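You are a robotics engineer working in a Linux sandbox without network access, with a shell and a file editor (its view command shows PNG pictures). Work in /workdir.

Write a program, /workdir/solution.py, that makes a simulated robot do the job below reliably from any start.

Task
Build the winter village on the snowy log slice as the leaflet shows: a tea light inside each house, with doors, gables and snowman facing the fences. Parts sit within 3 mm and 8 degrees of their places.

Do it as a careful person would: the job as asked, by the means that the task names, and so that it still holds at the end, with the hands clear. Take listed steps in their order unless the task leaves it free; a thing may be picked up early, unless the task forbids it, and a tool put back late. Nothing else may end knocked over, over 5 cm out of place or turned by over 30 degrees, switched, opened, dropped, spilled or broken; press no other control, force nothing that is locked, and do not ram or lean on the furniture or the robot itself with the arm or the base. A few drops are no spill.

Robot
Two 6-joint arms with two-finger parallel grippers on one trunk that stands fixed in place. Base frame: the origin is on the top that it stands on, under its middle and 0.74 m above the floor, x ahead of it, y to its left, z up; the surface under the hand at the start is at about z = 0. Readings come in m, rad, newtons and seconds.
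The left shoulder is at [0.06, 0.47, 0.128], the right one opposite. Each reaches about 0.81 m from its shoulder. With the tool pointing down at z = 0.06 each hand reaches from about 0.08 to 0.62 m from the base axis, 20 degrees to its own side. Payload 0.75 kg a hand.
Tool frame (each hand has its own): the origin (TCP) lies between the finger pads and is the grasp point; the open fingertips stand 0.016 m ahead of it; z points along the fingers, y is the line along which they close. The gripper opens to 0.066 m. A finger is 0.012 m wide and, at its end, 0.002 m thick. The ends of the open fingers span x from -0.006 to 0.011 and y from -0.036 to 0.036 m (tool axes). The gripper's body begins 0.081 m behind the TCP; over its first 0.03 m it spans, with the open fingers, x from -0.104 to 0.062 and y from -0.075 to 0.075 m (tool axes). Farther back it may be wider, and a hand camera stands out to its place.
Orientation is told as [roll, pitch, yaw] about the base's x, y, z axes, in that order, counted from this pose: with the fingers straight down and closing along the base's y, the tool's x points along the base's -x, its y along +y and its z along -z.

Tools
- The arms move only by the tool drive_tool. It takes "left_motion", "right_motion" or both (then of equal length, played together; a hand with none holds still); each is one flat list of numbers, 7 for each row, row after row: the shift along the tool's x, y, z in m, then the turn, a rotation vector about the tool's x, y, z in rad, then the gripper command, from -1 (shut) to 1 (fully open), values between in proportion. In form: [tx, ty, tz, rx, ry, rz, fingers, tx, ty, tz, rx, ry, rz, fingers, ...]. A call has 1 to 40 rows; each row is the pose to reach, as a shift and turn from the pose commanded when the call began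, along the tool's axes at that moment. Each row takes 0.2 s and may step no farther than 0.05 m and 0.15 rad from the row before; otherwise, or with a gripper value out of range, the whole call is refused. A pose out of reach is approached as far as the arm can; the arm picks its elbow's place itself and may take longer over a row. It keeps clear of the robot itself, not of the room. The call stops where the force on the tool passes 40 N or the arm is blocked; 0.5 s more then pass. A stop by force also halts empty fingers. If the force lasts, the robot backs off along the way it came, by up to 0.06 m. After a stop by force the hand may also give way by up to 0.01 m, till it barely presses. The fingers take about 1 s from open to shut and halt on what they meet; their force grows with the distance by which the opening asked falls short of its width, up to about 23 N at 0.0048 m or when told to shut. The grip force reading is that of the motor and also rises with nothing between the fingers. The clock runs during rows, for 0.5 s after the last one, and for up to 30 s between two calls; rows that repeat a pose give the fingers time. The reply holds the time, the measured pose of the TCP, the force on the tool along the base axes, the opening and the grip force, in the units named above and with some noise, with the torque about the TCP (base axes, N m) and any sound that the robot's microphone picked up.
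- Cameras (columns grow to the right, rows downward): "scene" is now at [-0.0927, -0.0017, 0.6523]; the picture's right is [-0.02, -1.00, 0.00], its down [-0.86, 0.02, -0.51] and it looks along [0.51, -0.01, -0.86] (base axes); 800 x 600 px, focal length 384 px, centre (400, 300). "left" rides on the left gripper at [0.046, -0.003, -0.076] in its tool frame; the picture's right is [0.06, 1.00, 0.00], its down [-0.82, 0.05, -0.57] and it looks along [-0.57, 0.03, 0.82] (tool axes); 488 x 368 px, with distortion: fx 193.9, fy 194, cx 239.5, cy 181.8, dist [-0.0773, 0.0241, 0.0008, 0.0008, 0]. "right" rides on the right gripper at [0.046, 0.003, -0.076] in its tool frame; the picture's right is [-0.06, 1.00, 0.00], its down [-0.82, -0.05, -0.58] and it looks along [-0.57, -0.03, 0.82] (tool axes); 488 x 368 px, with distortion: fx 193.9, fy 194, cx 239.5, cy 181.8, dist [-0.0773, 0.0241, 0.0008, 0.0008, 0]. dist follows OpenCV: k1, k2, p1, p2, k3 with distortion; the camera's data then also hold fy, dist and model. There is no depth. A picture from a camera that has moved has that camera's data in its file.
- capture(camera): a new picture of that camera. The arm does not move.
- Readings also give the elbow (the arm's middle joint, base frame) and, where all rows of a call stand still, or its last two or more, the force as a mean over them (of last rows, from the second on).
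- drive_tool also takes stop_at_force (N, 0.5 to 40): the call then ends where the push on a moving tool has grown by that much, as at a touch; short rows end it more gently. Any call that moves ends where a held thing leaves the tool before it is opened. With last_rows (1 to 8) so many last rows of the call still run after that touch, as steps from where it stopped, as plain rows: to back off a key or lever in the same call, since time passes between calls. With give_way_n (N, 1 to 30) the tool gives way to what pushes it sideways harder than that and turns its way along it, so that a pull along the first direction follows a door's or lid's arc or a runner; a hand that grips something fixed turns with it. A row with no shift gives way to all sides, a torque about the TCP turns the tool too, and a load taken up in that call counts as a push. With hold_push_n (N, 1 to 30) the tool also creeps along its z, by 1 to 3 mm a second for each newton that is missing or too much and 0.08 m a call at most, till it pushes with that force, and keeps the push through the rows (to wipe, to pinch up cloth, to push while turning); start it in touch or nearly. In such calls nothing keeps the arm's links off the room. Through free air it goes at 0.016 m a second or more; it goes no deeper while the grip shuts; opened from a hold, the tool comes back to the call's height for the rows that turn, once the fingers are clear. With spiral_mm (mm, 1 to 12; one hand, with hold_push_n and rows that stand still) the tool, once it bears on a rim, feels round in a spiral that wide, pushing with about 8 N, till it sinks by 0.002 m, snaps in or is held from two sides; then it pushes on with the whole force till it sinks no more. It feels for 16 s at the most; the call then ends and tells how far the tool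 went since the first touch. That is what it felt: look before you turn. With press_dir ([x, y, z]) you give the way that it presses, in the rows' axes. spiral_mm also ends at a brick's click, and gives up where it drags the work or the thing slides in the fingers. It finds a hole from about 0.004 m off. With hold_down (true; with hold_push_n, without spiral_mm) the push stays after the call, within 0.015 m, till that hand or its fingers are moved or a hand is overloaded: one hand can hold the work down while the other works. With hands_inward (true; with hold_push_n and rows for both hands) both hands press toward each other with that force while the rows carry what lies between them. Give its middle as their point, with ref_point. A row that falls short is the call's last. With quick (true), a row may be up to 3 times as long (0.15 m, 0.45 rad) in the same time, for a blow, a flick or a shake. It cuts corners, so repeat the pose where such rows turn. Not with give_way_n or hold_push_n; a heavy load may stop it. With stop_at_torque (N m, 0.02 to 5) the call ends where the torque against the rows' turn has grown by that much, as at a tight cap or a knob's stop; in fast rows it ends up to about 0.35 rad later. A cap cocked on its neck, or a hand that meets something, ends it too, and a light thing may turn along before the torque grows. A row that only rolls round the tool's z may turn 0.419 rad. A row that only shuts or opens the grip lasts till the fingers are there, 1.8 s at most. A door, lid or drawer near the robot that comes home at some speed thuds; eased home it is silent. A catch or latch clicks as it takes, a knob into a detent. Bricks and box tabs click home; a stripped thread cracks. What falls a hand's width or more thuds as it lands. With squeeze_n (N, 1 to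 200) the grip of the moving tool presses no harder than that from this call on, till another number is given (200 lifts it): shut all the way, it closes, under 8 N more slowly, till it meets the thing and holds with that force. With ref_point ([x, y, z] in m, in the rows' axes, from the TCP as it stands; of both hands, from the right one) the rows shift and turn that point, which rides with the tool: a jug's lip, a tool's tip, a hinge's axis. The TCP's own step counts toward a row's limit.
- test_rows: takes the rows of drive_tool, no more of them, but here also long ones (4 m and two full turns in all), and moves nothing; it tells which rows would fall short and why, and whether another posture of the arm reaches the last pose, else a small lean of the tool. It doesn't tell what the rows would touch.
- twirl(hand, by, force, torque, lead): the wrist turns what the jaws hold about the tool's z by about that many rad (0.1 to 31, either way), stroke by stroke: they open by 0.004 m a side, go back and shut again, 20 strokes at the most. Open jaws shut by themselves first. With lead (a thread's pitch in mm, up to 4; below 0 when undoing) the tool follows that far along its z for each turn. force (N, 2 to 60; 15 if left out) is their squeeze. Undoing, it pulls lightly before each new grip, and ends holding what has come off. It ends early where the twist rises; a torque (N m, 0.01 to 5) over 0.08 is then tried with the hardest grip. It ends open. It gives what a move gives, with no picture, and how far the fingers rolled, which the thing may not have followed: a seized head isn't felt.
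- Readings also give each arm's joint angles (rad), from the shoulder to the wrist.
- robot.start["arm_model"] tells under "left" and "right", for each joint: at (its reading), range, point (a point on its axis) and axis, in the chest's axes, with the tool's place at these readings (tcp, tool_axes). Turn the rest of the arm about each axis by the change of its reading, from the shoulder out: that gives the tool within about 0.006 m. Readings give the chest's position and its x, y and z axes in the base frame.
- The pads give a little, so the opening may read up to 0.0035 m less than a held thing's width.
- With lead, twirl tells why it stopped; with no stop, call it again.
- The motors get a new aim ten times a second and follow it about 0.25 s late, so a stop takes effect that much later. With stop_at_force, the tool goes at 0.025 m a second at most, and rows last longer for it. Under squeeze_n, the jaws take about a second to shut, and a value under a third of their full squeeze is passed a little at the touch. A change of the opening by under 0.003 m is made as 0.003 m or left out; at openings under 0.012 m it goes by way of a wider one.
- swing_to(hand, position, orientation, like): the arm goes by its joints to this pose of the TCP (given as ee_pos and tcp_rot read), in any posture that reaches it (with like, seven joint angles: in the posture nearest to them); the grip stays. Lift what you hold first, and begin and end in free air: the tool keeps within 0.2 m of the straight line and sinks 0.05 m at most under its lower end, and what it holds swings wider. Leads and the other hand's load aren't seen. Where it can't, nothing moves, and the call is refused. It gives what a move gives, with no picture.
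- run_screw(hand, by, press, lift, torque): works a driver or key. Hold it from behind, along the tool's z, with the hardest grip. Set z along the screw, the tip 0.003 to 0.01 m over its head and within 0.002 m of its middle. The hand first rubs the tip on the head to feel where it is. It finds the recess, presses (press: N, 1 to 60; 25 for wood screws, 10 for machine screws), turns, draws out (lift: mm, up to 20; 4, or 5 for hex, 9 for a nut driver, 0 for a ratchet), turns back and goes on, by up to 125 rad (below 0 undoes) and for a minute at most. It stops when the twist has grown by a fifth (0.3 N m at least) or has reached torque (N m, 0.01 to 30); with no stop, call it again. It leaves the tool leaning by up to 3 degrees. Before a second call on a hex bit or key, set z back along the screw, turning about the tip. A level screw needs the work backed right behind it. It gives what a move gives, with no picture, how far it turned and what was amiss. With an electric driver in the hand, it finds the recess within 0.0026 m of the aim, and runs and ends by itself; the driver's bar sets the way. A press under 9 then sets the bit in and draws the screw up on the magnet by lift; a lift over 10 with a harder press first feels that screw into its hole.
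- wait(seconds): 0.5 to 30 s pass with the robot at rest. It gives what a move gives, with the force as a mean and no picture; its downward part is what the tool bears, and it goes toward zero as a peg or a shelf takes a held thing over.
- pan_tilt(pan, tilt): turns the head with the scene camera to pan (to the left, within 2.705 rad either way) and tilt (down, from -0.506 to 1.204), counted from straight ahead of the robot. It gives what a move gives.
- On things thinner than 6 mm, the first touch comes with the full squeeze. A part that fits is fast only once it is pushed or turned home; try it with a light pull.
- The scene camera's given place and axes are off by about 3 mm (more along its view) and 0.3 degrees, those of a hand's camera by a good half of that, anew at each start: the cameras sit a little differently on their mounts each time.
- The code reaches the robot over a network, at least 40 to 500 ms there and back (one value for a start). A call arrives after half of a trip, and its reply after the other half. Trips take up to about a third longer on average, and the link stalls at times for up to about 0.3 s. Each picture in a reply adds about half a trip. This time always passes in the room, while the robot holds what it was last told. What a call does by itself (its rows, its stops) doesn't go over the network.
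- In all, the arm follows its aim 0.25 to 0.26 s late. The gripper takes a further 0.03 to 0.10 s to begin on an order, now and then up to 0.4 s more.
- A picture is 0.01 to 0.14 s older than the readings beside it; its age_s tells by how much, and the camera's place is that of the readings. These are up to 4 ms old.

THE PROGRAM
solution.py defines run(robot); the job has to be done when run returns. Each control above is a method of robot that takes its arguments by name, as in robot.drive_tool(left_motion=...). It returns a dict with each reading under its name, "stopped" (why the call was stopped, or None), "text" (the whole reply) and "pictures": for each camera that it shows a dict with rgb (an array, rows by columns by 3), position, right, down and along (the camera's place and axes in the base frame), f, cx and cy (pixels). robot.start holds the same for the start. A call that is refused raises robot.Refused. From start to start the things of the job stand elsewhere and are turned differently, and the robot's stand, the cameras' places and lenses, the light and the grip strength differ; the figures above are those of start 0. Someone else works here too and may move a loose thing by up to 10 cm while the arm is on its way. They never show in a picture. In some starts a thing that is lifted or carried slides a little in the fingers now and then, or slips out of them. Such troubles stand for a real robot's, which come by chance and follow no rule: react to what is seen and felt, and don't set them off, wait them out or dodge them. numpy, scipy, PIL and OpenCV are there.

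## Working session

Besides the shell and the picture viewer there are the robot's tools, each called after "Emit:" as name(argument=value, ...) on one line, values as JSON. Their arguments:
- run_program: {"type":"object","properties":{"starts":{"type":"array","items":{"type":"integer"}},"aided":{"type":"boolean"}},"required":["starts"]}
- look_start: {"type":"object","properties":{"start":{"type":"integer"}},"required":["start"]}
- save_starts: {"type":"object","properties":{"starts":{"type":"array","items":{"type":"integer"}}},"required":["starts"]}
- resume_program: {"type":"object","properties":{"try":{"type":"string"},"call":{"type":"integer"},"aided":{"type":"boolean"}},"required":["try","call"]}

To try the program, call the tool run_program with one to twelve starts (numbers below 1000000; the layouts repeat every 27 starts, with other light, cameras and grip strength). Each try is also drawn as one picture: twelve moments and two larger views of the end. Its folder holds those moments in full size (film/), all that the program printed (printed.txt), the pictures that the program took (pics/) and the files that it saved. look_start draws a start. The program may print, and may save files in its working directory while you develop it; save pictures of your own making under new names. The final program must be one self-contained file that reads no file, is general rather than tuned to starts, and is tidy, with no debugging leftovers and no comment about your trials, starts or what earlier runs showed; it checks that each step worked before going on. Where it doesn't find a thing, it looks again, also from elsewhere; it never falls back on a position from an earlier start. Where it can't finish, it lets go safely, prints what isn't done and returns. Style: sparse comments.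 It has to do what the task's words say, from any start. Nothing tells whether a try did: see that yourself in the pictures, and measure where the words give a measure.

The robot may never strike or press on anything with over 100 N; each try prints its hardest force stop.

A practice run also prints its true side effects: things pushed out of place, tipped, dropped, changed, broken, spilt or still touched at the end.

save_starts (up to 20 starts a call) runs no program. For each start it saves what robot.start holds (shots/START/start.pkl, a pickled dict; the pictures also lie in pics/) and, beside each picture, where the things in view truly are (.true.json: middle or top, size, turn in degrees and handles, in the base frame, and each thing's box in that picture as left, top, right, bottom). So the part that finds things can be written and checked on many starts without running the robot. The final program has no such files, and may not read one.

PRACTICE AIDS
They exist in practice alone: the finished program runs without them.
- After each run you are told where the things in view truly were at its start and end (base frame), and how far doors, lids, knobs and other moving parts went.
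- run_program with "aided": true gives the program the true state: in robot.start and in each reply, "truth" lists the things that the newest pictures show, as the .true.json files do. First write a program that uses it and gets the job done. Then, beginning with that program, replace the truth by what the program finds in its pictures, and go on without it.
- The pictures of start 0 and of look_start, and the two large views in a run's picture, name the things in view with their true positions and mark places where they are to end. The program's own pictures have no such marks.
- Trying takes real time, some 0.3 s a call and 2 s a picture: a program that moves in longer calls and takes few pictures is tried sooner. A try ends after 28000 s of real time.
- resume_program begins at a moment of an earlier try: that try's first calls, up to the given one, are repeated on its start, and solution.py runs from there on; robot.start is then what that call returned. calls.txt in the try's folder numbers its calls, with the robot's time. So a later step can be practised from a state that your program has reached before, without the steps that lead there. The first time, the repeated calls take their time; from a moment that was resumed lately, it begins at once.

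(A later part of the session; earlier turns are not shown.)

```bash
cd /workdir && sed -n 1,520p src/h_job.py
```

```text
# ---------------------------------------------------------------- the job

# Target (x, y on the hand's own side), distance, heading and pitch of the looks around.
TOUR = np.array([(330, 0, 270, -30, 10), (330, 20, 250, -110, 20), (320, 30, 240, 55, 0), (380, 340, 280, 90, 18),
                 (380, 320, 300, 0, 25), (370, 300, 290, -85, 28), (330, 320, 280, -175, 15), (170, 230, 260, -130, 10)])
HOVER, PECKS, PATIENCE, MOST_MOVES = 4, 7, 10, 250


class Job:
    def __init__(self, robot):
        self.robot, self.scene = robot, Scene()
        self.arms = [Arm(robot, 'left'), Arm(robot, 'right')]
        self.busy, self.head = None, None
        self.troubles, self.detours = Counter(), Counter()

    # Getting about

    def travel(self, arm, q, relief=None):
        relief = relief or self.scene.relief()
        if self.busy not in (None, arm):
            self.park(self.busy, relief)
        self.busy = arm
        arm.follow(route(arm, q, relief))

    def park(self, arm, relief=None):
        self.travel(arm, arm.pointing_down(300, 430, 220), relief)
        self.busy = None

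    # Looking

    def hand_view(self, arm):
        picture = self.robot.capture(camera=arm.name)['pictures'][arm.name]
        view = View(picture, arm.camera(), [apply(arm.tool(), both(FINGER.quads, arm.width))])
        if arm.tint is not None:
            view.classify(arm.tint)
        if arm.held:
            arm.held.T = arm.tool() @ arm.held.in_hand
        return view

    def head_view(self):
        picture = self.robot.capture(camera='scene')['pictures']['scene']
        view = View(picture, camera_pose(picture) if self.head is None else self.head)
        view.classify(tint_of([view]))
        if self.head is None:
            self.scene.find_leaflet(view)
            align_camera(view, self.scene.fixtures(), spread(8, 8, 8, 1, 1, 1))
            self.head = view.T
        self.scene.find_leaflet(view)
        return view

    def tour(self, arm, relief, vary):
        """Pictures from all around one side. The first tour also calibrates the arm."""
        shots = []
        for x, y, distance, heading, pitch in TOUR + vary * RANDOM.standard_normal(TOUR.shape) * [50, 50, 15, 25, 6]:
            q = arm.joints(arm.looking([x, y * arm.side, 30], distance + np.arange(0, 121, 20), heading * DEG * arm.side, pitch * DEG))
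            q = q[relief.passable(arm, q)]
            if len(q):
                self.travel(arm, q[0], relief)
                shots.append((arm.q, self.hand_view(arm)))
                if arm.held:
                    shots[-1][1].block(apply(arm.held.T, arm.held.mesh.solid))
        if arm.tint is None:
            self.calibrate(arm, shots)
        return [view for _, view in shots]

    def calibrate(self, arm, shots):
        """Finds the camera's cast and the arm's errors, roughly at first and then once more from there."""
        sightings = {}
        for rough in (4, 0):
            arm.tint = tint_of([view for _, view in shots])
            for q, view in shots:
                view.T, doubt = arm.camera(q), rough / (1 + len(sightings)) + .5
                view.classify(arm.tint)
                seen = align_camera(view, self.scene.fixtures(), spread(*[3 * doubt] * 3, *[doubt] * 3))
                sightings[view] = q, view.T, seen
                if rough or view is shots[-1][1]:
                    arm.calibrate(sightings.values())

    def survey(self, vary):
        for arm in sorted(self.arms, key=lambda arm: arm is not self.busy):
            self.park(arm)
        views = [self.head_view()]
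        self.scene.find_village(views)
        high = self.scene.relief().flooded()
        for arm in self.arms:
            views += self.tour(arm, high, vary)
            self.park(arm, high)
        for arm in self.arms:
            if arm.held:
                arm.held.T = arm.tool() @ arm.held.in_hand
        self.scene.update(views)

    def look_at(self, part, arm):
        """Corrects a part's pose by a new picture, which has to show it about where it was."""
        scene, view, lean = self.scene, self.hand_view(arm), .05 if part.upright else 2
        sigma = spread(2, 2, .4, lean, lean, 3)
        fits = [scene.refit(part, [view], sigma)]
        if fits[0][1] < .66:
            starts = likely_poses(*part.body, view, shift(part.centre), spread(8, 8, 0, 4 * int(lean), 4 * int(lean), 15))
            fits += [scene.refit(part, [view], sigma, start=start) for start in starts]
        T, share, due = max(fits, key=lambda fit: fit[1] * min(1, fit[2] / fits[0][2]) + .1 * (fit is fits[0]))
        note('look', part.kind, offset(part.T, T, part.mesh.centre) / spread(1, 1, 1, 1, 1, 1), fits[0][1], share, due, view, [(part.mesh, T)], self.scene.bodies(part))
        if share < (.22 if part.faint else .33) and due > 8:
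            scene.forget(part)
            raise Setback(f'the {part.kind} is no longer where it was')
        part.T = T
        return view

    def inspect(self, part, spot, side):
        """A close picture of a spot on a part, from a new place as far to the given side as can be."""
        scene, options = self.scene, []
        relief, spot, side = scene.relief(), point(part.T, spot), part.T[:3, :3] @ side
        distance, heading, pitch = np.mgrid[130:260:40, 0:360:20, -10:46:18].reshape(3, -1)
        for arm in self.arms:
            q = arm.joints(arm.looking(spot, distance, heading * DEG, pitch * DEG))
            q = q[relief.passable(arm, q)]
            if len(q):
                eyes = arm.camera(q)[:, :3, 3]
                hidden = cast(np.concatenate([apply(shift(-spot) @ T, m.solid) for m, T in scene.bodies(part)]), eyes - spot)[0] < 1
                score = unit(eyes - spot) @ side - norm(eyes - spot) / 500 - hidden + .2 * (arm is self.busy)
                score -= .4 * sum(norm(eyes - view.T[:3, 3]) < 60 for view in part.views)
                options.append((score.max(), arm, q[score.argmax()]))
        if not options:
            raise Setback(f'no place to look at the {part.kind} from')
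        _, arm, q = max(options, key=lambda option: option[0])
        self.travel(arm, q, relief)
        view = self.look_at(part, arm)
        for body in scene.bodies(part)[:-2]:
            view.explain(*body)
        return view

    def orient(self, part):
        """Finds which way a house's door or the snowman's nose points, looking closely from more sides till it is plain."""
        if part.family == 'house':
            flip = shift(part.mesh.centre) @ turn(X, np.pi) @ shift(-part.mesh.centre)
            turns = turn(Z, np.arange(4) * np.pi / 2)
            turns, spot, side, margin = np.r_[turns, flip @ turns], [-24, 0, 18], unit(.5 * Z - X), 250
        else:
            turns, spot, side, margin = turn(Z, np.arange(60) * 6 * DEG), [-12, 0, 42], unit(1.5 * Z - X), 25
        close = []
        for looks in range(6):
            scores = np.array([likeness(part.mesh, part.T @ T, close or part.views) for T in turns])
            best = turns[scores.argmax()]
            rivals = np.trace(inv(best) @ turns, axis1=1, axis2=2) < 3.7
            part.T, scores = part.T @ best, scores - scores.max()
            note('orient', part.kind, scores[rivals].max(), part.T)
            if close and scores[rivals].max() < -margin or looks == 5:
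                break
            other = inv(best) @ turns[rivals][scores[rivals].argmax()] if looks in (2, 4) else np.eye(4)
            before, view = part.T, self.inspect(part, point(other, spot), other[:3, :3] @ side)
            close = [view] if differ(before, part.T, part) else close + [view]
        part.views, part.oriented = close, True
        if part.family == 'snowman':
            part.T = self.scene.refit(part, close[-1:], SIGHTING, ())[0]

    def check_hold(self, arm):
        """Measures how the part sits in the fingers; it may have slid since it was taken."""
        view, part, tool = self.hand_view(arm), arm.held, arm.tool()
        others, pads, taken = self.scene.bodies(part), tool @ shift(PAD), tool @ part.as_taken
        least = .85 * agreement([(part.mesh, taken)], [view], others)[1]

        def fit(start, sigma, widths):
            T = refine([(part.mesh, start)], [view], sigma, pads, others, widths)[0] @ start
            found, due = agreement([(part.mesh, T)], [view], others)
            return found / max(due, least) - norm(twist(inv(pads) @ T @ inv(taken) @ pads) / spread(300, 50, 300, 200, 700, 200)), T

        share, T = fit(taken, spread(.7, .5, .5, .7, .7, 1), CLOSE[1:])
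        fits = [fit(taken, spread(3, 1, 4, 3, 10, 3), (6, *CLOSE))]
        if max(share, fits[0][0]) < .45:
            starts = likely_poses(part.mesh, taken, view, pads, spread(4, 1, 5, 4, 25, 5))
            swings = pads @ turn(Y, np.array([-20, -10, 10, 20]) * DEG) @ inv(pads) @ taken
            fits += [fit(start, spread(3, 1, 3, 3, 8, 3), CLOSE) for start in (*starts, *swings)]
        slid_share, slid = max(fits, key=lambda f: f[0])
        note('hold', part.kind, twist(inv(pads) @ T @ inv(taken) @ pads) / spread(1, 1, 1, 1, 1, 1), share, twist(inv(pads) @ slid @ inv(taken) @ pads) / spread(1, 1, 1, 1, 1, 1), slid_share, arm.width, view, [(part.mesh, T if slid_share < share + .08 else slid)], others)
        if arm.width < 1 or part.oriented and (max(share, slid_share) < .22 or abs(arm.width - part.width) > 5):
            part.oriented = False
            raise Setback(f'the {part.kind} is not in the fingers as it was')
        if slid_share > max(share + .08, .25):
            T, part.as_taken = slid, rigid(inv(tool) @ slid)
        part.T = T
        if part.family == 'snowman':
            part.T = self.scene.refit(part, [view], SIGHTING, ())[0]
        part.in_hand = rigid(inv(tool) @ part.T)
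        return view

    def sight(self, view, index):
        """Fits the village, and the part that this step builds on, to a picture."""
        scene, under = self.scene, STEPS[index][2]
        share = scene.fit_village([view], SIGHTING)
        note('village', twist(scene.village) / spread(1, 1, 1, 1, 1, 1), share)
        if share < .35:
            raise Setback('the log slice is no longer where it was')
        if under is not None:
            scene.built[under].T = scene.refit(scene.built[under], [view], spread(.4, .4, .2, .2, .2, .6), CLOSE[1:])[0]

    def verify(self, index, part):
        """Counts a step as built if its part is seen to sit right; in doubt, from two more sides."""
        scene, sides = self.scene, [unit(Z - X + Y), unit(Z - X - Y)]
        if not part.oriented:
            self.orient(part)
        while True:
            for view in part.views:
                scene.register(view)
            if scene.seated(index, part, part.views):
                scene.built[index] = part
                return True
            if not sides:
                return False
            part.views.append(self.inspect(part, part.mesh.centre, sides.pop() @ part.T[:3, :3]))

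    # Handling

    def pick(self, plan):
        """Takes a part, unless a close look calls for a new plan."""
        arm, part, planned = plan.arm, plan.part, plan.part.T
        arm.opening = max(plan.opening, 14)
        above = apply(part.T, part.mesh.corners)[:, 2].max() + 25 - (part.T @ plan.grasp)[2, 3]
        high, low = (arm.joints(backed(part.T @ plan.grasp, height)) for height in (max(above, APPROACH), APPROACH))
        self.travel(arm, high if self.scene.relief().passable(arm, high[None])[0] and abs(high - low).max() < .4 else low)
        view = self.look_at(part, arm)
        if not differ(planned, part.T, part):
            arm.glide(backed(part.T @ plan.grasp, 20), 9)
            arm.settle(backed(part.T @ plan.grasp, 20), PAD, spread(1.5, 1.5, 5, 2, 2, 2), 2)
            view = self.look_at(part, arm)
        if differ(planned, part.T, part):
            part.views, part.oriented = [view], part.symmetry > 1
            return
        goal = part.T @ plan.grasp
        arm.glide(backed(goal, 2), 8)
        if norm(arm.settle(shift(.5 * Z) @ goal, PAD, spread(1, 1, 1.2, 1.5, 1.5, 1.5), 4)[:3]) > 4:
            raise Setback(f'the fingers do not get around the {part.kind}')
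        arm.grip(0, squeeze_n=part.squeeze)
        missed = twist(inv(arm.tool() @ shift(PAD)) @ goal @ shift(PAD))
        note('grip', part.kind, missed / spread(1, 1, 1, 1, 1, 1), arm.width, plan.width)
        if not -6 < arm.width - plan.width < 3 or arm.width < 1:
            raise Setback(f'the fingers did not close on the {part.kind}')
        arm.held, part.width = part, arm.width
        part.in_hand = part.as_taken = shift(PAD) @ from_twist(missed * [1, 0, 1, 0, 1, 0]) @ shift(-PAD) @ inv(plan.grasp)
        arm.glide(backed(arm.tool(), 25), 8)
        self.check_hold(arm)

    def let_go(self, arm, opening):
        part = arm.held
        part.T = arm.tool() @ part.in_hand
        arm.grip(max(opening, 14))
        arm.held = part.in_hand = None
        arm.glide(backed(arm.tool(), 15), 5)
        arm.glide(backed(arm.tool(), 30))

    def set_down(self, plan):
        arm, part = plan.arm, plan.part
        self.travel(arm, arm.joints(shift(25 * Z) @ plan.target @ inv(part.in_hand)))
        self.check_hold(arm)
        foot, goal = part.in_hand[:3, 3], shift(6 * Z) @ plan.target @ inv(part.in_hand)
        arm.glide(goal, 8)
        arm.settle(goal, foot, spread(3, 3, 2, 1, 1, 3), 2)
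        arm.lower(foot, plan.target[2, 3], 10, 2.5)
        self.let_go(arm, plan.release)
        T = fitted(part.mesh, part.T, [self.hand_view(arm)], self.scene.bodies(part), self.scene.ground)[0]
        part.T = shift((self.scene.ground.height(T[:3, 3]) - apply(T, part.mesh.corners)[:, 2].min()) * Z) @ T
        part.views, part.oriented = [self.look_at(part, arm)], part.symmetry > 1

    def insert(self, plan, index):
        scene, arm, part = self.scene, plan.arm, plan.part
        spin, depth = inv(scene.seat(index)[0]) @ plan.target, scene.seat(index)[1]

        def aim(height):
            return scene.seat(index)[0] @ spin @ shift((depth + height) * Z) @ inv(part.in_hand)

        def descend(height, tolerance):
            arm.glide(aim(height + 1.5), 8)
            arm.settle(aim(height), part.in_hand[:3, 3], tolerance, 3)

        self.travel(arm, arm.joints(aim(40 if part.family == 'house' else 25)))
        self.sight(self.check_hold(arm), index)
        if part.family == 'house':
            descend(17, spread(1.2, 1.2, 3, 1, 1, 1))
        force, shakes = (2.5, (.8, 1.1)) if part.squeeze < 10 else (3.2, (1, 1.7))
        for peck in range(PECKS):
            if differ(inv(plan.grasp), part.in_hand, part):
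                return arm.follow([raised(arm, arm.q, 20)], 8)
            descend(HOVER, spread(1.5, 1.5, 1.5, .8, .8, .8 if part.symmetry < 24 else 3))
            self.sight(self.check_hold(arm), index)
            foot, aside = part.in_hand[:3, 3], shift(RANDOM.normal(0, .25 * min(peck, 3), 3) * [1, 1, 0])
            left = arm.settle(aside @ aim(-1), foot, spread(.65, .65, .65, 1.5, 1.5, .6 if part.symmetry < 24 else 3), 5, hovering=True)
            arm.lower(foot, point(aim(0), foot)[2], depth, force, shakes)
            self.sight(self.check_hold(arm), index)
            off = inv(scene.seat(index)[0]) @ part.T
            note('PECK', part.kind, peck, left / spread(1, 1, 1, 1, 1, 1), point(aim(0), foot)[:2], depth, twist(off @ inv(spin)) / spread(1, 1, 1, 1, 1, 1))
            if depth - off[2, 3] > min(depth - 1.3, 4) and tilt_of(off) < 6 * DEG:
                break
        else:
            raise Setback(f'the {part.kind} does not go in')
        self.let_go(arm, plan.release)
        part.views, part.oriented = [self.hand_view(arm)], part.symmetry > 1
        self.sight(part.views[0], index)
        if not self.verify(index, part):
            raise Setback(f'the {part.kind} does not sit in its place')
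        arm.awkward.clear()

    # Deciding

    def plan(self, part, index):
        """The way to the part's seat or, where that is awkward, to a place from which it can be taken better."""
        relief, seats = self.scene.relief(part), self.scene.seats(index, part)
        plan = Plan(self.arms, part, seats, np.zeros(len(seats)), relief, 40, final=True)
        if plan.cost > 9 or not part.oriented:
            places, later = resting_poses(self.arms, part, relief, self.scene.clutter)
            detour = Plan(self.arms, part, places, later + 2.5 * self.detours[index], relief, plan.cost if part.oriented and plan.arm else 70)
            plan = detour if detour.arm or not part.oriented else plan
        return plan

    def advance(self, index):
        """Takes the part for a step, or goes on with the one in hand."""
        kind = STEPS[index][0]
        parts = [arm.held for arm in self.arms if arm.held] or [p for p in self.scene.loose() if p.kind == kind]
        if not parts:
            raise Setback(f'the {kind} is not to be seen')
        for part in parts:
            if not part.oriented and (part.family == 'house' or part.T[2, 2] > .7) and part.in_hand is None:
                self.orient(part)
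            near = part.in_hand is None and norm(part.T[:3, 3] - self.scene.seat(index)[0][:3, 3]) < 8
            if near and part.oriented and self.verify(index, part):
                return
        plan = min((self.plan(part, index) for part in parts), key=lambda plan: plan.cost if plan.arm else np.inf)
        if not plan.arm:
            if plan.part.in_hand is None:
                self.scene.forget(plan.part)
            raise Setback(f'no way to bring the {kind} to its place')
        note('PLAN', index, kind, plan.cost, plan.final, plan.arm.name, plan.opening, plan.release, plan.part.T @ plan.grasp @ pose(POINTING_DOWN), plan.target @ plan.grasp @ pose(POINTING_DOWN))
        if not plan.arm.held:
            self.pick(plan)
        elif plan.final:
            self.insert(plan, index)
        else:
            self.detours[index] += 1
            plan.part.rested.append(plan.target)
            self.set_down(plan)

    def withdraw(self, arm):
        """Gets the hand clear after a setback."""
        arm.awkward.append(arm.q)
        with suppress(Setback):
            if not arm.held and arm.opening < 14:
                arm.grip(max(arm.width + 12, 14))
            up = raised(arm, arm.q, 50)
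            arm.follow([up if self.scene.ground.passable(arm, up[None], 0)[0] and arm.tool()[2, 3] < 160 else arm.q], 10, rest=4)
        if arm.held and arm.width < 1:
            self.scene.forget(arm.held)
            arm.held = None

    def give_up(self):
        for arm in self.arms:
            with suppress(Setback):
                if arm.held:
                    arm.held.oriented, relief = False, self.scene.relief()
                    plan = Plan(self.arms, arm.held, *resting_poses(self.arms, arm.held, relief, self.scene.clutter), relief, 200)
                    if plan.arm:
                        self.set_down(plan)
            with suppress(Setback):
                if arm.held:
                    corners = apply(arm.tool() @ arm.held.in_hand, arm.held.mesh.corners)
                    arm.glide(shift((1 - (corners[:, 2] - self.scene.relief().height(corners)).min()) * Z) @ arm.tool())
            with suppress(Setback):
                if arm.held:
                    self.let_go(arm, arm.width + 12)
                self.park(arm)

    def unbuilt(self):
        return [i for i in ORDER if i not in self.scene.built]

    def work(self):
        stale = True
        for _ in range(MOST_MOVES):
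            index = (self.unbuilt() + [len(STEPS)])[0]
            try:
                if stale or not self.unbuilt():
                    self.survey(self.troubles[index] > 1)
                    stale = False
                    if not self.unbuilt():
                        return
                else:
                    self.advance(index)
            except Setback as setback:
                print('Setback:', setback)
                stale = True
                self.troubles[index] += 1
                if self.busy:
                    self.withdraw(self.busy)
                if self.troubles[index] > PATIENCE:
                    break
        self.give_up()


ORDER = range(len(STEPS))


def run(robot):
    job = Job(robot)
    job.work()
    for index in job.unbuilt():
        print(f'Not done: the {STEPS[index][0]} ({STEPS[index][1]}).')
```

```bash
cd /workdir && cat src/a_geom.py src/c_vision.py
```

```text
"""Builds the winter village on the log slice. Lengths are in mm, angles in rad."""
import itertools
from collections import Counter
from contextlib import suppress
from functools import cached_property

import cv2
import numpy as np
from scipy.optimize import least_squares
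from scipy.spatial import cKDTree
from scipy.spatial.transform import Rotation

DEG = np.pi / 180
X, Y, Z = np.eye(3)
RANDOM = np.random.default_rng(0)


# ---------------------------------------------------------------- rigid motions

def pose(R=np.eye(3), p=(0, 0, 0)):
    R, p = np.asarray(R, float), np.asarray(p, float)
    T = np.zeros(np.broadcast_shapes(R.shape[:-2], p.shape[:-1]) + (4, 4))
    T[..., :3, :3], T[..., :3, 3], T[..., 3, 3] = R, p, 1
    return T


def rot(v):
    v = np.asarray(v, float)
    return Rotation.from_rotvec(v.reshape(-1, 3)).as_matrix().reshape(v.shape + (3,))


def turn(axis, angle):
    return pose(rot(np.multiply.outer(angle, axis)))


def shift(p):
    return pose(p=p)


def inv(T):
    R = np.swapaxes(T[..., :3, :3], -1, -2)
    return pose(R, -(R @ T[..., :3, 3:])[..., 0])


def apply(T, P):
    return P @ np.swapaxes(T[..., :3, :3], -1, -2) + T[..., None, :3, 3]


def point(T, p):
    return T[..., :3, :3] @ p + T[..., :3, 3]


def from_twist(v):
    return pose(rot(v[..., 3:]), v[..., :3])


def twist(T):
    return np.r_[T[:3, 3], Rotation.from_matrix(T[:3, :3]).as_rotvec()]


def rigid(T):
    """The same pose, rid of rounding errors."""
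    return from_twist(twist(T))


def offset(A, B, at):
    """How a point of frame A has to shift, and the frame to turn, to get to B."""
    R = B[..., :3, :3] @ np.swapaxes(A[..., :3, :3], -1, -2)
    return np.concatenate([point(B, at) - point(A, at), Rotation.from_matrix(R).as_rotvec()], -1)


def norm(v):
    return np.linalg.norm(v, axis=-1)


def unit(v):
    return v / np.maximum(norm(v), 1e-9)[..., None]


def spread(*s):
    """Standard deviations of a twist: three in mm, three in degrees."""
    return np.r_[s[:3], np.multiply(s[3:], DEG)]


def tilt_of(T):
    return np.arccos(np.clip(T[..., 2, 2], -1, 1))


def yaw_of(T):
    return np.arctan2(T[..., 1, 0] - T[..., 0, 1], T[..., 0, 0] + T[..., 1, 1])


def facing(direction):
    """The least turn that takes z to this direction."""
    return turn(unit(np.cross(Z, direction) + 1e-8 * X), np.arccos(np.clip(direction[2], -1, 1)))


def circle(n):
    a = np.arange(n) * 2 * np.pi / n
    return np.c_[np.cos(a), np.sin(a)]


# ---------------------------------------------------------------- pictures

class View:
    """A picture without its lens distortion, and the camera's pose."""

    def __init__(self, picture, T, blockers=()):
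        self.T, self.f, self.mid = T, picture['f'], np.array([picture['cx'], picture['cy']])
        self.rgb = np.ascontiguousarray(picture['rgb'])
        self.size = np.array(self.rgb.shape[1::-1])
        if picture.get('dist') is not None:
            given, plain = (np.array([[self.f, 0, self.mid[0]], [0, fy, self.mid[1]], [0, 0, 1]])
                            for fy in (picture['fy'], self.f))
            maps = cv2.initUndistortRectifyMap(given, np.array(picture['dist']), None, plain, tuple(self.size), cv2.CV_32FC1)
            self.rgb = cv2.remap(self.rgb, *maps, cv2.INTER_CUBIC)
        self.grey = self.rgb.astype(np.float32)
        self.free = np.zeros(self.rgb.shape[:2], np.uint8)
        self.free[3:-3, 3:-3] = 1
        self.colours = None
        for quads in blockers:
            self.block(quads)

    @cached_property
    def smooth(self):
        """The picture without the bristles and snow specks of the firs."""
        return cv2.medianBlur(cv2.medianBlur(self.rgb, 7), 7).astype(np.float32)

    def pixels(self, P):
        """Where points in the camera's frame lie in the picture."""
        return P[..., :2] * (self.f / np.maximum(P[..., 2:], 3)) + self.mid

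    def rays(self, uv):
        return np.c_[(uv - self.mid) / self.f, np.ones(len(uv))]

    def index(self, uv):
        ij = np.clip(uv + .5, 0, self.size - 1).astype(np.int32)
        return ij[..., 1] * self.size[0] + ij[..., 0]

    def shows(self, P):
        P = apply(inv(self.T), P)
        return (self.free.ravel()[self.index(self.pixels(P))] > 0) & (P[..., 2] > 10)

    def cover(self, quads, grow=0):
        mask = np.zeros_like(self.free)
        quads = apply(inv(self.T), quads)
        for q in np.clip(self.pixels(quads[quads[..., 2].max(1) > 3]), -2e4, 2e4):
            cv2.fillConvexPoly(mask, (q * 8).astype(np.int32), 1, shift=3)
        return cv2.dilate(mask, np.ones((2 * grow + 1,) * 2, np.uint8)) > 0

    def block(self, quads):
        self.free[self.cover(quads, 3)] = 0

    def board_colours(self):
        """The colours seen where the board should be, relative to its own."""
        P = apply(inv(self.T), BOARD_POINTS[self.shows(BOARD_POINTS)])
        samples = self.grey.reshape(-1, 3)[self.index(self.pixels(P))]
        return samples[(samples[:, 1] > 25) & (samples[:, 1] < 215)] / BOARD_RGB

    def classify(self, tint):
        """How well each pixel suits each material, with the board as the measure of the light."""
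        pixels, samples = self.grey.reshape(-1, 3), self.board_colours()
        samples = samples[norm(unit(samples) - tint) < .04]
        gain = tint * np.median(norm(samples if len(samples) > 8 else pixels[::50] / BOARD_RGB))
        r, g, b = np.log(cv2.GaussianBlur(self.grey, (0, 0), .6).reshape(-1, 3) / gain.astype(np.float32) + 20).T
        shade = np.where(pixels[:, 1] > 245, 5.7, (r + g + b) / 3), r - b, g - (r + b) / 2
        odds = []
        for row in PALETTE:
            light, warm, green = (feature - mean for feature, mean in zip(shade, row))
            far = (light / row[3]) ** 2 + ((warm - row[6] * light) / row[4]) ** 2
            far = 1 + (far + ((green - row[7] * light - row[8] * warm) / row[5]) ** 2) / 5
            odds.append(row[3:6].prod() ** -.6 / (far * far * far))
        self.colours = np.minimum(400 * np.array(odds) / np.max(odds, 0), 255).astype(np.uint8)
        self.known = self.colours[[BOARD, TABLE]].max(0)
        self.depth = np.where(self.free.ravel(), 5000, -5000).astype(np.int16)

    def suits(self, material, at):
        return self.colours[material, at] * np.float32(1 / 255)

    def trace(self, mesh, T, at):
        """The depth and the face of a body at these pixels."""
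        return cast(apply(inv(self.T) @ T, mesh.quads), self.rays(np.c_[at % self.size[0], at // self.size[0]]))

    def explain(self, mesh, T):
        """Marks the pixels that this body accounts for, and what it hides."""
        at = np.flatnonzero(self.cover(apply(T, mesh.quads), 1))
        for part in np.array_split(at, 1 + len(at) // 8000):
            self.depth[part] = np.minimum(self.depth[part], self.trace(mesh, T, part)[0])
        self.known[at] = np.maximum(self.known[at], self.colours[:, at][np.unique(mesh.material)].max(0))


def tint_of(views):
    """A camera's colour cast, from the commonest colour on the board."""
    samples = unit(np.concatenate([view.board_colours() for view in views] + [np.ones((1, 3))]))
    tint = np.median(samples, 0)
    for _ in range(4):
        far = norm(samples - tint)
        tint = unit(np.median(samples[far <= max(.04, np.median(far))], 0))
    return tint


def faces_before(view, bodies, rays):
    """The solid faces, in the camera's frame, of those bodies that may lie on the rays."""
    axis = unit(unit(rays).mean(0))
    cone = np.arccos(np.clip(unit(rays) @ axis, -1, 1)).max()
    faces = [np.zeros((0, 4, 3))]
    for mesh, T in bodies:
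        T = inv(view.T) @ T
        centre = point(T, mesh.centre)
        if np.arccos(unit(centre) @ axis * .999999) < cone + np.arcsin(min(1, mesh.radius / norm(centre))) * 1.05:
            faces.append(apply(T, mesh.solid))
    return np.concatenate(faces)


def outline_of(mesh, T, step):
    """Points (camera frame) on the edges that face the camera, their direction, span and the materials beside them."""
    ends, face, twin, sharp = mesh.edges
    eye = inv(T)[:3, 3]
    facing = (mesh.normal * unit(eye - mesh.quads[:, 0])).sum(1)
    rim = (facing[twin] <= 0) | (twin < 0)
    drawn = (facing[face] > np.where(twin < 0, .15, 0)) & (rim | sharp & (facing[face] > .08) & (facing[twin] > .08))
    face, twin, rim = face[drawn], twin[drawn], rim[drawn]
    a, b = np.moveaxis(apply(T, ends[drawn]), 1, 0)
    length = norm(unit(a) - unit(b)) / step
    count = np.ceil(length).astype(int)
    i = np.repeat(np.arange(len(a)), count)
    u = (np.arange(len(i)) - np.repeat(np.cumsum(count) - count, count) + .5) / count[i]
    outer = np.where(rim, mesh.beneath[face], mesh.material[twin])
    return a[i] + u[:, None] * (b - a)[i], (b - a)[i], mesh.trust * length[i] / count[i], mesh.material[face][i], outer[i]


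class Contour:
    """The visible edges of bodies in a view, and the picture's edges that lie near each of their points."""

    def __init__(self, view, bodies, others, reach):
        camera = inv(view.T)
        found = [outline_of(mesh, camera @ T, (3 if mesh.radius < 100 else 5) / view.f) for mesh, T in bodies]
        P, along, span, inner, outer = (np.concatenate(a) for a in zip(*found))
        keep = np.flatnonzero((view.free.ravel()[view.index(view.pixels(P))] > 0) & (P[:, 2] > 10))
        if len(keep):
            rays = P[keep] / P[keep, 2:]
            keep = keep[cast(faces_before(view, bodies + others, rays), rays)[0] > P[keep, 2] - 1.5]
        self.view, self.P, self.span = view, P[keep], span[keep]
        self.inner, self.outer = inner[keep], outer[keep]
        self.uv = view.pixels(self.P)
        tangent = unit(view.pixels(self.P + .01 * unit(along[keep])) - self.uv)
        self.normal = tangent @ [[0, 1], [-1, 0]]
        self.world = apply(view.T, self.P)
        if len(keep):
            self.scan(tangent, int(np.ceil(reach)))

    def scan(self, tangent, reach):
        view = self.view
        s = np.arange(-reach - 2, reach + 2.1, .5)
        lines = self.uv[:, None] + s[:, None] * self.normal[:, None]
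        beside, bristly = np.float32([lines + k * tangent[:, None] for k in (-1, 0, 1)]), np.isin(self.inner, BRISTLES)
        left, mid, right = samples = np.array([cv2.remap(view.grey, at, None, cv2.INTER_CUBIC) for at in beside])
        if bristly.any():
            samples[:, bristly] = [cv2.remap(view.smooth, at[bristly], None, cv2.INTER_CUBIC) for at in beside]
        profile = (left + mid + right) / 3
        across = norm(profile[:, 2:] - profile[:, :-2])
        slant = norm(right - left)[:, 1:-1] / 2
        before, peak, after = across[:, 2:-4], across[:, 3:-3], across[:, 4:-2]
        at = view.index(lines)
        free = view.free.ravel()[at]
        is_peak = (peak >= before) & (peak > after) & (free[:, 2:-6] & free[:, 6:-2] > 0)
        self.offset = s[4:-4] + .25 * (before - after) / np.minimum(before - 2 * peak + after, -1e-6) * is_peak
        # Bright faces glare over their edges.
        near, far = profile[:, 2:-6, 1], profile[:, 6:-2, 1]
        self.offset += .3 * (far - near) / (far + near + 1) + .15 * np.sign(far - near) * (np.maximum(far, near) > 250)
        floor = 3 + .025 * norm(profile[:, 4:-4])
        self.strength = is_peak * peak ** 2 / (peak ** 2 + floor ** 2 + 4 * slant[:, 3:-3] ** 2)
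        if view.colours is not None:
            inner, outer = (view.suits(m[:, None], at) for m in (self.inner, self.outer))
            a, b = np.s_[:, 1:-7], np.s_[:, 7:-1]
            fits = np.where((self.inner == self.outer)[:, None], .6 * np.minimum(inner[a], inner[b]),
                            np.maximum(inner[a] * (1 - .7 * inner[b]), (self.outer >= 0)[:, None] * outer[b] * (1 - .7 * outer[a])))
            self.strength *= .2 + .8 * fits

    def errors(self, M, width):
        """After the motion M: the points, how far the matching edges lie from them, and how well they match."""
        world = apply(M, self.world)
        P = apply(inv(self.view.T), world)
        gap = self.offset - ((self.view.pixels(P) - self.uv) * self.normal).sum(1)[:, None]
        weight = self.strength ** 2 * np.exp(-.5 * (gap / width) ** 2)
        total = weight.sum(1)
        slope = np.c_[self.normal, -(self.normal * P[:, :2]).sum(1) / P[:, 2]] * (self.view.f / P[:, 2:])
        return world, slope @ self.view.T[:3, :3].T, (weight * gap).sum(1) / (total + 1e-9), total / (total + .06)


def refine(bodies, views, sigma, frame=None, others=(), widths=(5, 2.5, 1.3, .8), start=np.eye(4)):
    """Moves rigidly joined bodies onto the pictures' edges; sigma tells how far they may be off, in a frame.
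    Returns the motion and what the pictures tell about it."""
    frame = shift(point(bodies[0][1], bodies[0][0].centre)) if frame is None else rigid(frame)
    M, seen = start, np.zeros((6, 6))
    for width in widths:
        contours = [Contour(v, [(mesh, M @ T) for mesh, T in bodies], list(others), 2.2 * width) for v in views]
        base = inv(M)
        for _ in range(4):
            seen, pull = np.zeros((6, 6)), np.zeros(6)
            for c in contours:
                if len(c.P):
                    world, slope, gap, weight = c.errors(M @ base, width)
                    slope = slope @ frame[:3, :3]
                    J = np.c_[slope, np.cross(apply(inv(frame), world), slope)]
                    weight = weight * c.span / (.3 + width ** 2)
                    seen += J.T @ (J * weight[:, None])
                    pull += J.T @ (gap * weight)
            step = np.linalg.solve(seen + np.diag(sigma ** -2), pull - twist(inv(frame) @ M @ frame) / sigma ** 2)
            M = rigid(frame @ from_twist(step) @ inv(frame) @ M)
    return M, seen


def climb(score, sigma, rounds=6, count=300):
    """The best-scoring twist, found by sampling ever closer around the good ones."""
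    mean, best = np.zeros(len(sigma)), np.zeros(len(sigma))
    for _ in range(rounds):
        tried = np.r_[[best], mean + RANDOM.standard_normal((count, len(sigma))) * sigma]
        good = tried[np.argsort(-score(tried))[:count // 8]]
        mean, best, sigma = good.mean(0), good[0], .25 * sigma + .75 * good.std(0)
    return best


def align_camera(view, bodies, sigma):
    """Corrects the view's pose by fixed bodies: by colour, then by edges. Returns what the edges tell of it."""
    rays = view.rays(np.argwhere(view.free[::10, ::10])[:, ::-1] * 10.)
    depth, face = cast(np.concatenate([apply(inv(view.T) @ T, mesh.quads) for mesh, T in bodies]), rays)
    hit = np.isfinite(depth)
    P, material = rays[hit] * depth[hit, None], np.concatenate([mesh.material for mesh, _ in bodies])[face[hit]]
    material = np.where(material == SNOW, WHITE, material)
    weight = 1 / np.sqrt(np.bincount(material)[material] + 20)

    def score(v):
        at = view.index(view.pixels(apply(from_twist(v), P)))
        return np.where(view.free.ravel()[at], view.suits(material, at), .5) @ weight

    start = view.T @ from_twist(climb(score, sigma * [.3, .3, .3, 1, 1, 1])) @ inv(view.T)
    M, seen = refine(bodies, [view], sigma, view.T, widths=(6, 4, 2.5, 1.3, .8), start=start)
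    view.T = inv(M) @ view.T
    return seen


# ---------------------------------------------------------------- finding things

def evidence(mesh, T, views, count=72):
    """For each pose, the area of the pictures that the body would newly account for."""
    points, materials, areas = mesh.looks
    gain = np.zeros(len(T))
    for view in views:
        C = np.float32(inv(view.T) @ T)
        centre = point(C, mesh.centre)
        i = np.flatnonzero((abs(view.pixels(centre) - view.mid) < .6 * view.size).all(1) & (centre[:, 2] > 30))
        look = (-(centre[i, None] @ C[i, :3, :3])[:, 0] @ DIRECTIONS.T).argmax(1)
        P = apply(C[i], points[look, :count])
        at = view.index(view.pixels(P))
        seen = view.depth[at] > P[..., 2] - 12
        weight = areas[look] * np.minimum(1, view.f * 1.6 / centre[i, 2])
        material = materials[look, :count]
        suits, known = view.suits(material, at), view.known[at] * np.float32(1 / 255)
        gain[i] += weight * (seen * TELLING[material] * (suits * (1 - known) - .5 * known * (1 - suits))).mean(1)
    return gain


def occupied(views, spots):
    """Those of the spots where most views show something that is not yet accounted for."""
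    odd, seen = np.zeros((2, len(spots)))
    for view in views:
        P = apply(inv(view.T), spots)
        at = view.index(view.pixels(P))
        shown = (view.depth[at] > P[:, 2]) & (P[:, 2] > 30)
        odd, seen = odd + shown * (view.known[at] < 128), seen + shown
    return spots[odd > .5 * seen + .2]


def varied(T, mesh, count):
    """The first of these poses that differ from one another, only a few for one place."""
    centres, upright, open_, kept = point(T, mesh.centre), T[:, 2, 2] > .9999, np.ones(len(T), bool), []
    crowd = np.zeros(len(T))
    while len(kept) < count and open_.any():
        i = open_.argmax()
        near = norm(centres - centres[i]) < 24
        crowd += near
        open_ &= (crowd < 3 + count // 12) & ~(near & (T[:, :3, 2] @ T[i, :3, 2] > .75) & (upright == upright[i]))
        kept.append(i)
    return T[kept]


def search(mesh, views, spots, ground):
    """The best poses of a body, bred from random ways to rest on the spots."""
    count, feet = 5000, thinned(mesh.corners, 10)
    lean = RANDOM.choice([0, 0, 0, 0, 20, 33, 90, 90, 103, 135, 180], count) * DEG
    spin = RANDOM.integers(0, 4, count) * np.pi / 2 + (lean < 1) * RANDOM.uniform(0, 2, count)
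    T = (shift(RANDOM.choice(spots, count) * [1, 1, -9]) @ turn(Z, RANDOM.uniform(0, 2 * np.pi, count)) @ turn(Y, lean)
         @ turn(Z, spin) @ shift(-mesh.centre))
    for keep, step, detail in ((48, 1, 18), (36, .9, 24), (24, .7, 36), (18, .6, 36), (12, .5, 48), (11, .4, 72),
                               (9, .25, 72), (8, .15, 72), (8, 0, 72)):
        P = apply(T, feet)
        floor = np.minimum(ground.height(P), BOARD_HEIGHT + SLICE_HEIGHT)
        sunk = (floor - P[..., 2]).max(1)
        T[:, 2, 3] += sunk - np.clip(sunk, -5, np.where(floor.max(1) > BOARD_HEIGHT, 10, 2))
        order = np.argsort(-evidence(mesh, T, views, detail) * (1 + .04 * T[:, 2, 2] + .04 * (T[:, 2, 2] > .9999)))
        T = varied(T[order], mesh, keep)
        if step:
            T = np.tile(T, (max(20, 360 // keep), 1, 1))
            change = RANDOM.standard_normal((len(T), 6)) * spread(6, 6, 4, 14, 14, 30) * step
            change *= RANDOM.random(change.shape) < [.7, .7, .5, .4, .4, .6]
            change[:keep] = 0
            centre = shift(point(T, mesh.centre))
            T = centre @ from_twist(change) @ inv(centre) @ T
    return T


def likely_poses(mesh, T, view, frame, sigma):
    """Those of many poses, strewn around T in a frame, that suit the picture's colours best."""
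    changes = RANDOM.standard_normal((3000, 6)) * sigma * RANDOM.uniform(.5, 2, (3000, 1))
    poses = frame @ from_twist(changes) @ inv(frame) @ T
    return poses[np.argsort(-evidence(mesh, poses, [view]))[:8]]


def agreement(bodies, views, others=()):
    """The length of the bodies' edges that the views confirm, and the length that should show."""
    found = due = 1e-6
    for view in views:
        contour = Contour(view, bodies, list(others), 2)
        if len(contour.P):
            found, due = found + contour.span @ contour.errors(np.eye(4), .7)[3], due + contour.span.sum()
    return np.array([found, due])


def likeness(mesh, T, views):
    """How well the pictures' colours suit the body, in log units."""
    total = 0
    for view in views:
        at = np.flatnonzero(view.cover(apply(T, mesh.solid), 1))
        depth, face = view.trace(mesh, T, at)
        seen = depth < view.depth[at] + 6
        suits = view.suits(mesh.material[face[seen]], at[seen])
        total += np.log(.1 + suits).sum() + .8 * seen.sum()
    return total


def fitted(mesh, T, views, others, ground):
    """The pose that the edges give, upright where that suits nearly as well, and the share of edges confirmed."""
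    views = [v for v in views if v.shows(point(T, mesh.centre)[None])[0]]
    T = refine([(mesh, T)], views, spread(4, 4, 4, 8, 8, 10), others=others, widths=(3, 2, 1.3, .8))[0] @ T
    centre, skin = point(T, mesh.centre), apply(T, mesh.skin)
    sunk = skin[:, 2] < np.minimum(ground.height(skin), BOARD_HEIGHT) - 3
    share = np.divide(*agreement([(mesh, T)], views, others)) - sunk.mean()
    floor = ground.height(centre)
    floor = BOARD_HEIGHT if floor == RACK_HEIGHT else floor
    if abs(T[2, 2]) > .94 and abs(centre[2] - mesh.centre[2] - floor) < (18 if floor < 20 else 9):
        up = shift([*centre[:2], floor]) @ turn(Z, np.arctan2(T[1, 0], T[0, 0])) @ shift(mesh.centre * [-1, -1, 0])
        up = refine([(mesh, up)], views, spread(3, 3, .05, .02, .02, 8), others=others, widths=(2, 1.3, .8))[0] @ up
        up_share = np.divide(*agreement([(mesh, up)], views, others)) + .08
        if up_share > share:
            return up, up_share
    return T, share


def table_spots(ground, *heights):
    spots = level(np.mgrid[70:650:5, -580:580:5].reshape(2, -1).T, 0)
    spots[:, 2] = ground.height(spots)
    return np.concatenate([spots[spots[:, 2] < 50] + height * Z for height in heights])


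def find(kinds, views, others, ground):
    """Poses for as many of these kinds of part as show, the clearest first."""
    spots = table_spots(ground, 8, 22, 55)
    left, others, best, found, tried = list(kinds), list(others), {}, [], 0
    while left:
        kind = max(left, key=lambda k: best[k][0] if k in best else np.inf)
        mesh = MESHES[kind]
        if kind in best and best[kind][0] <= 25:
            if len(found) == tried:
                break
            best, tried = {}, len(found)
        elif kind in best and evidence(mesh, best[kind][2][None], views)[0] > .85 * best[kind][1]:
            T = best.pop(kind)[2]
            kind = max((k for k in left if k.split()[-1] == kind.split()[-1] == 'roof' or k == kind),
                       key=lambda k: likeness(MESHES[k], T, views))
            left.remove(kind)
            found.append((kind, T))
            others.append((MESHES[kind], T))
            for view in views:
                view.explain(MESHES[kind], T)
            continue
        spots = occupied(views, spots)
        best[kind] = 0, 0, None
        for T in search(mesh, views, spots, ground) if len(spots) else ():
            if .36 * evidence(mesh, T[None], views)[0] > best[kind][0]:
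                T, share = fitted(mesh, T, views, others, ground)
                gain = evidence(mesh, T[None], views)[0]
                best[kind] = max(best[kind], (gain * np.clip(share - .28, 0, .4), gain, T), key=lambda b: b[0])
    return found
```

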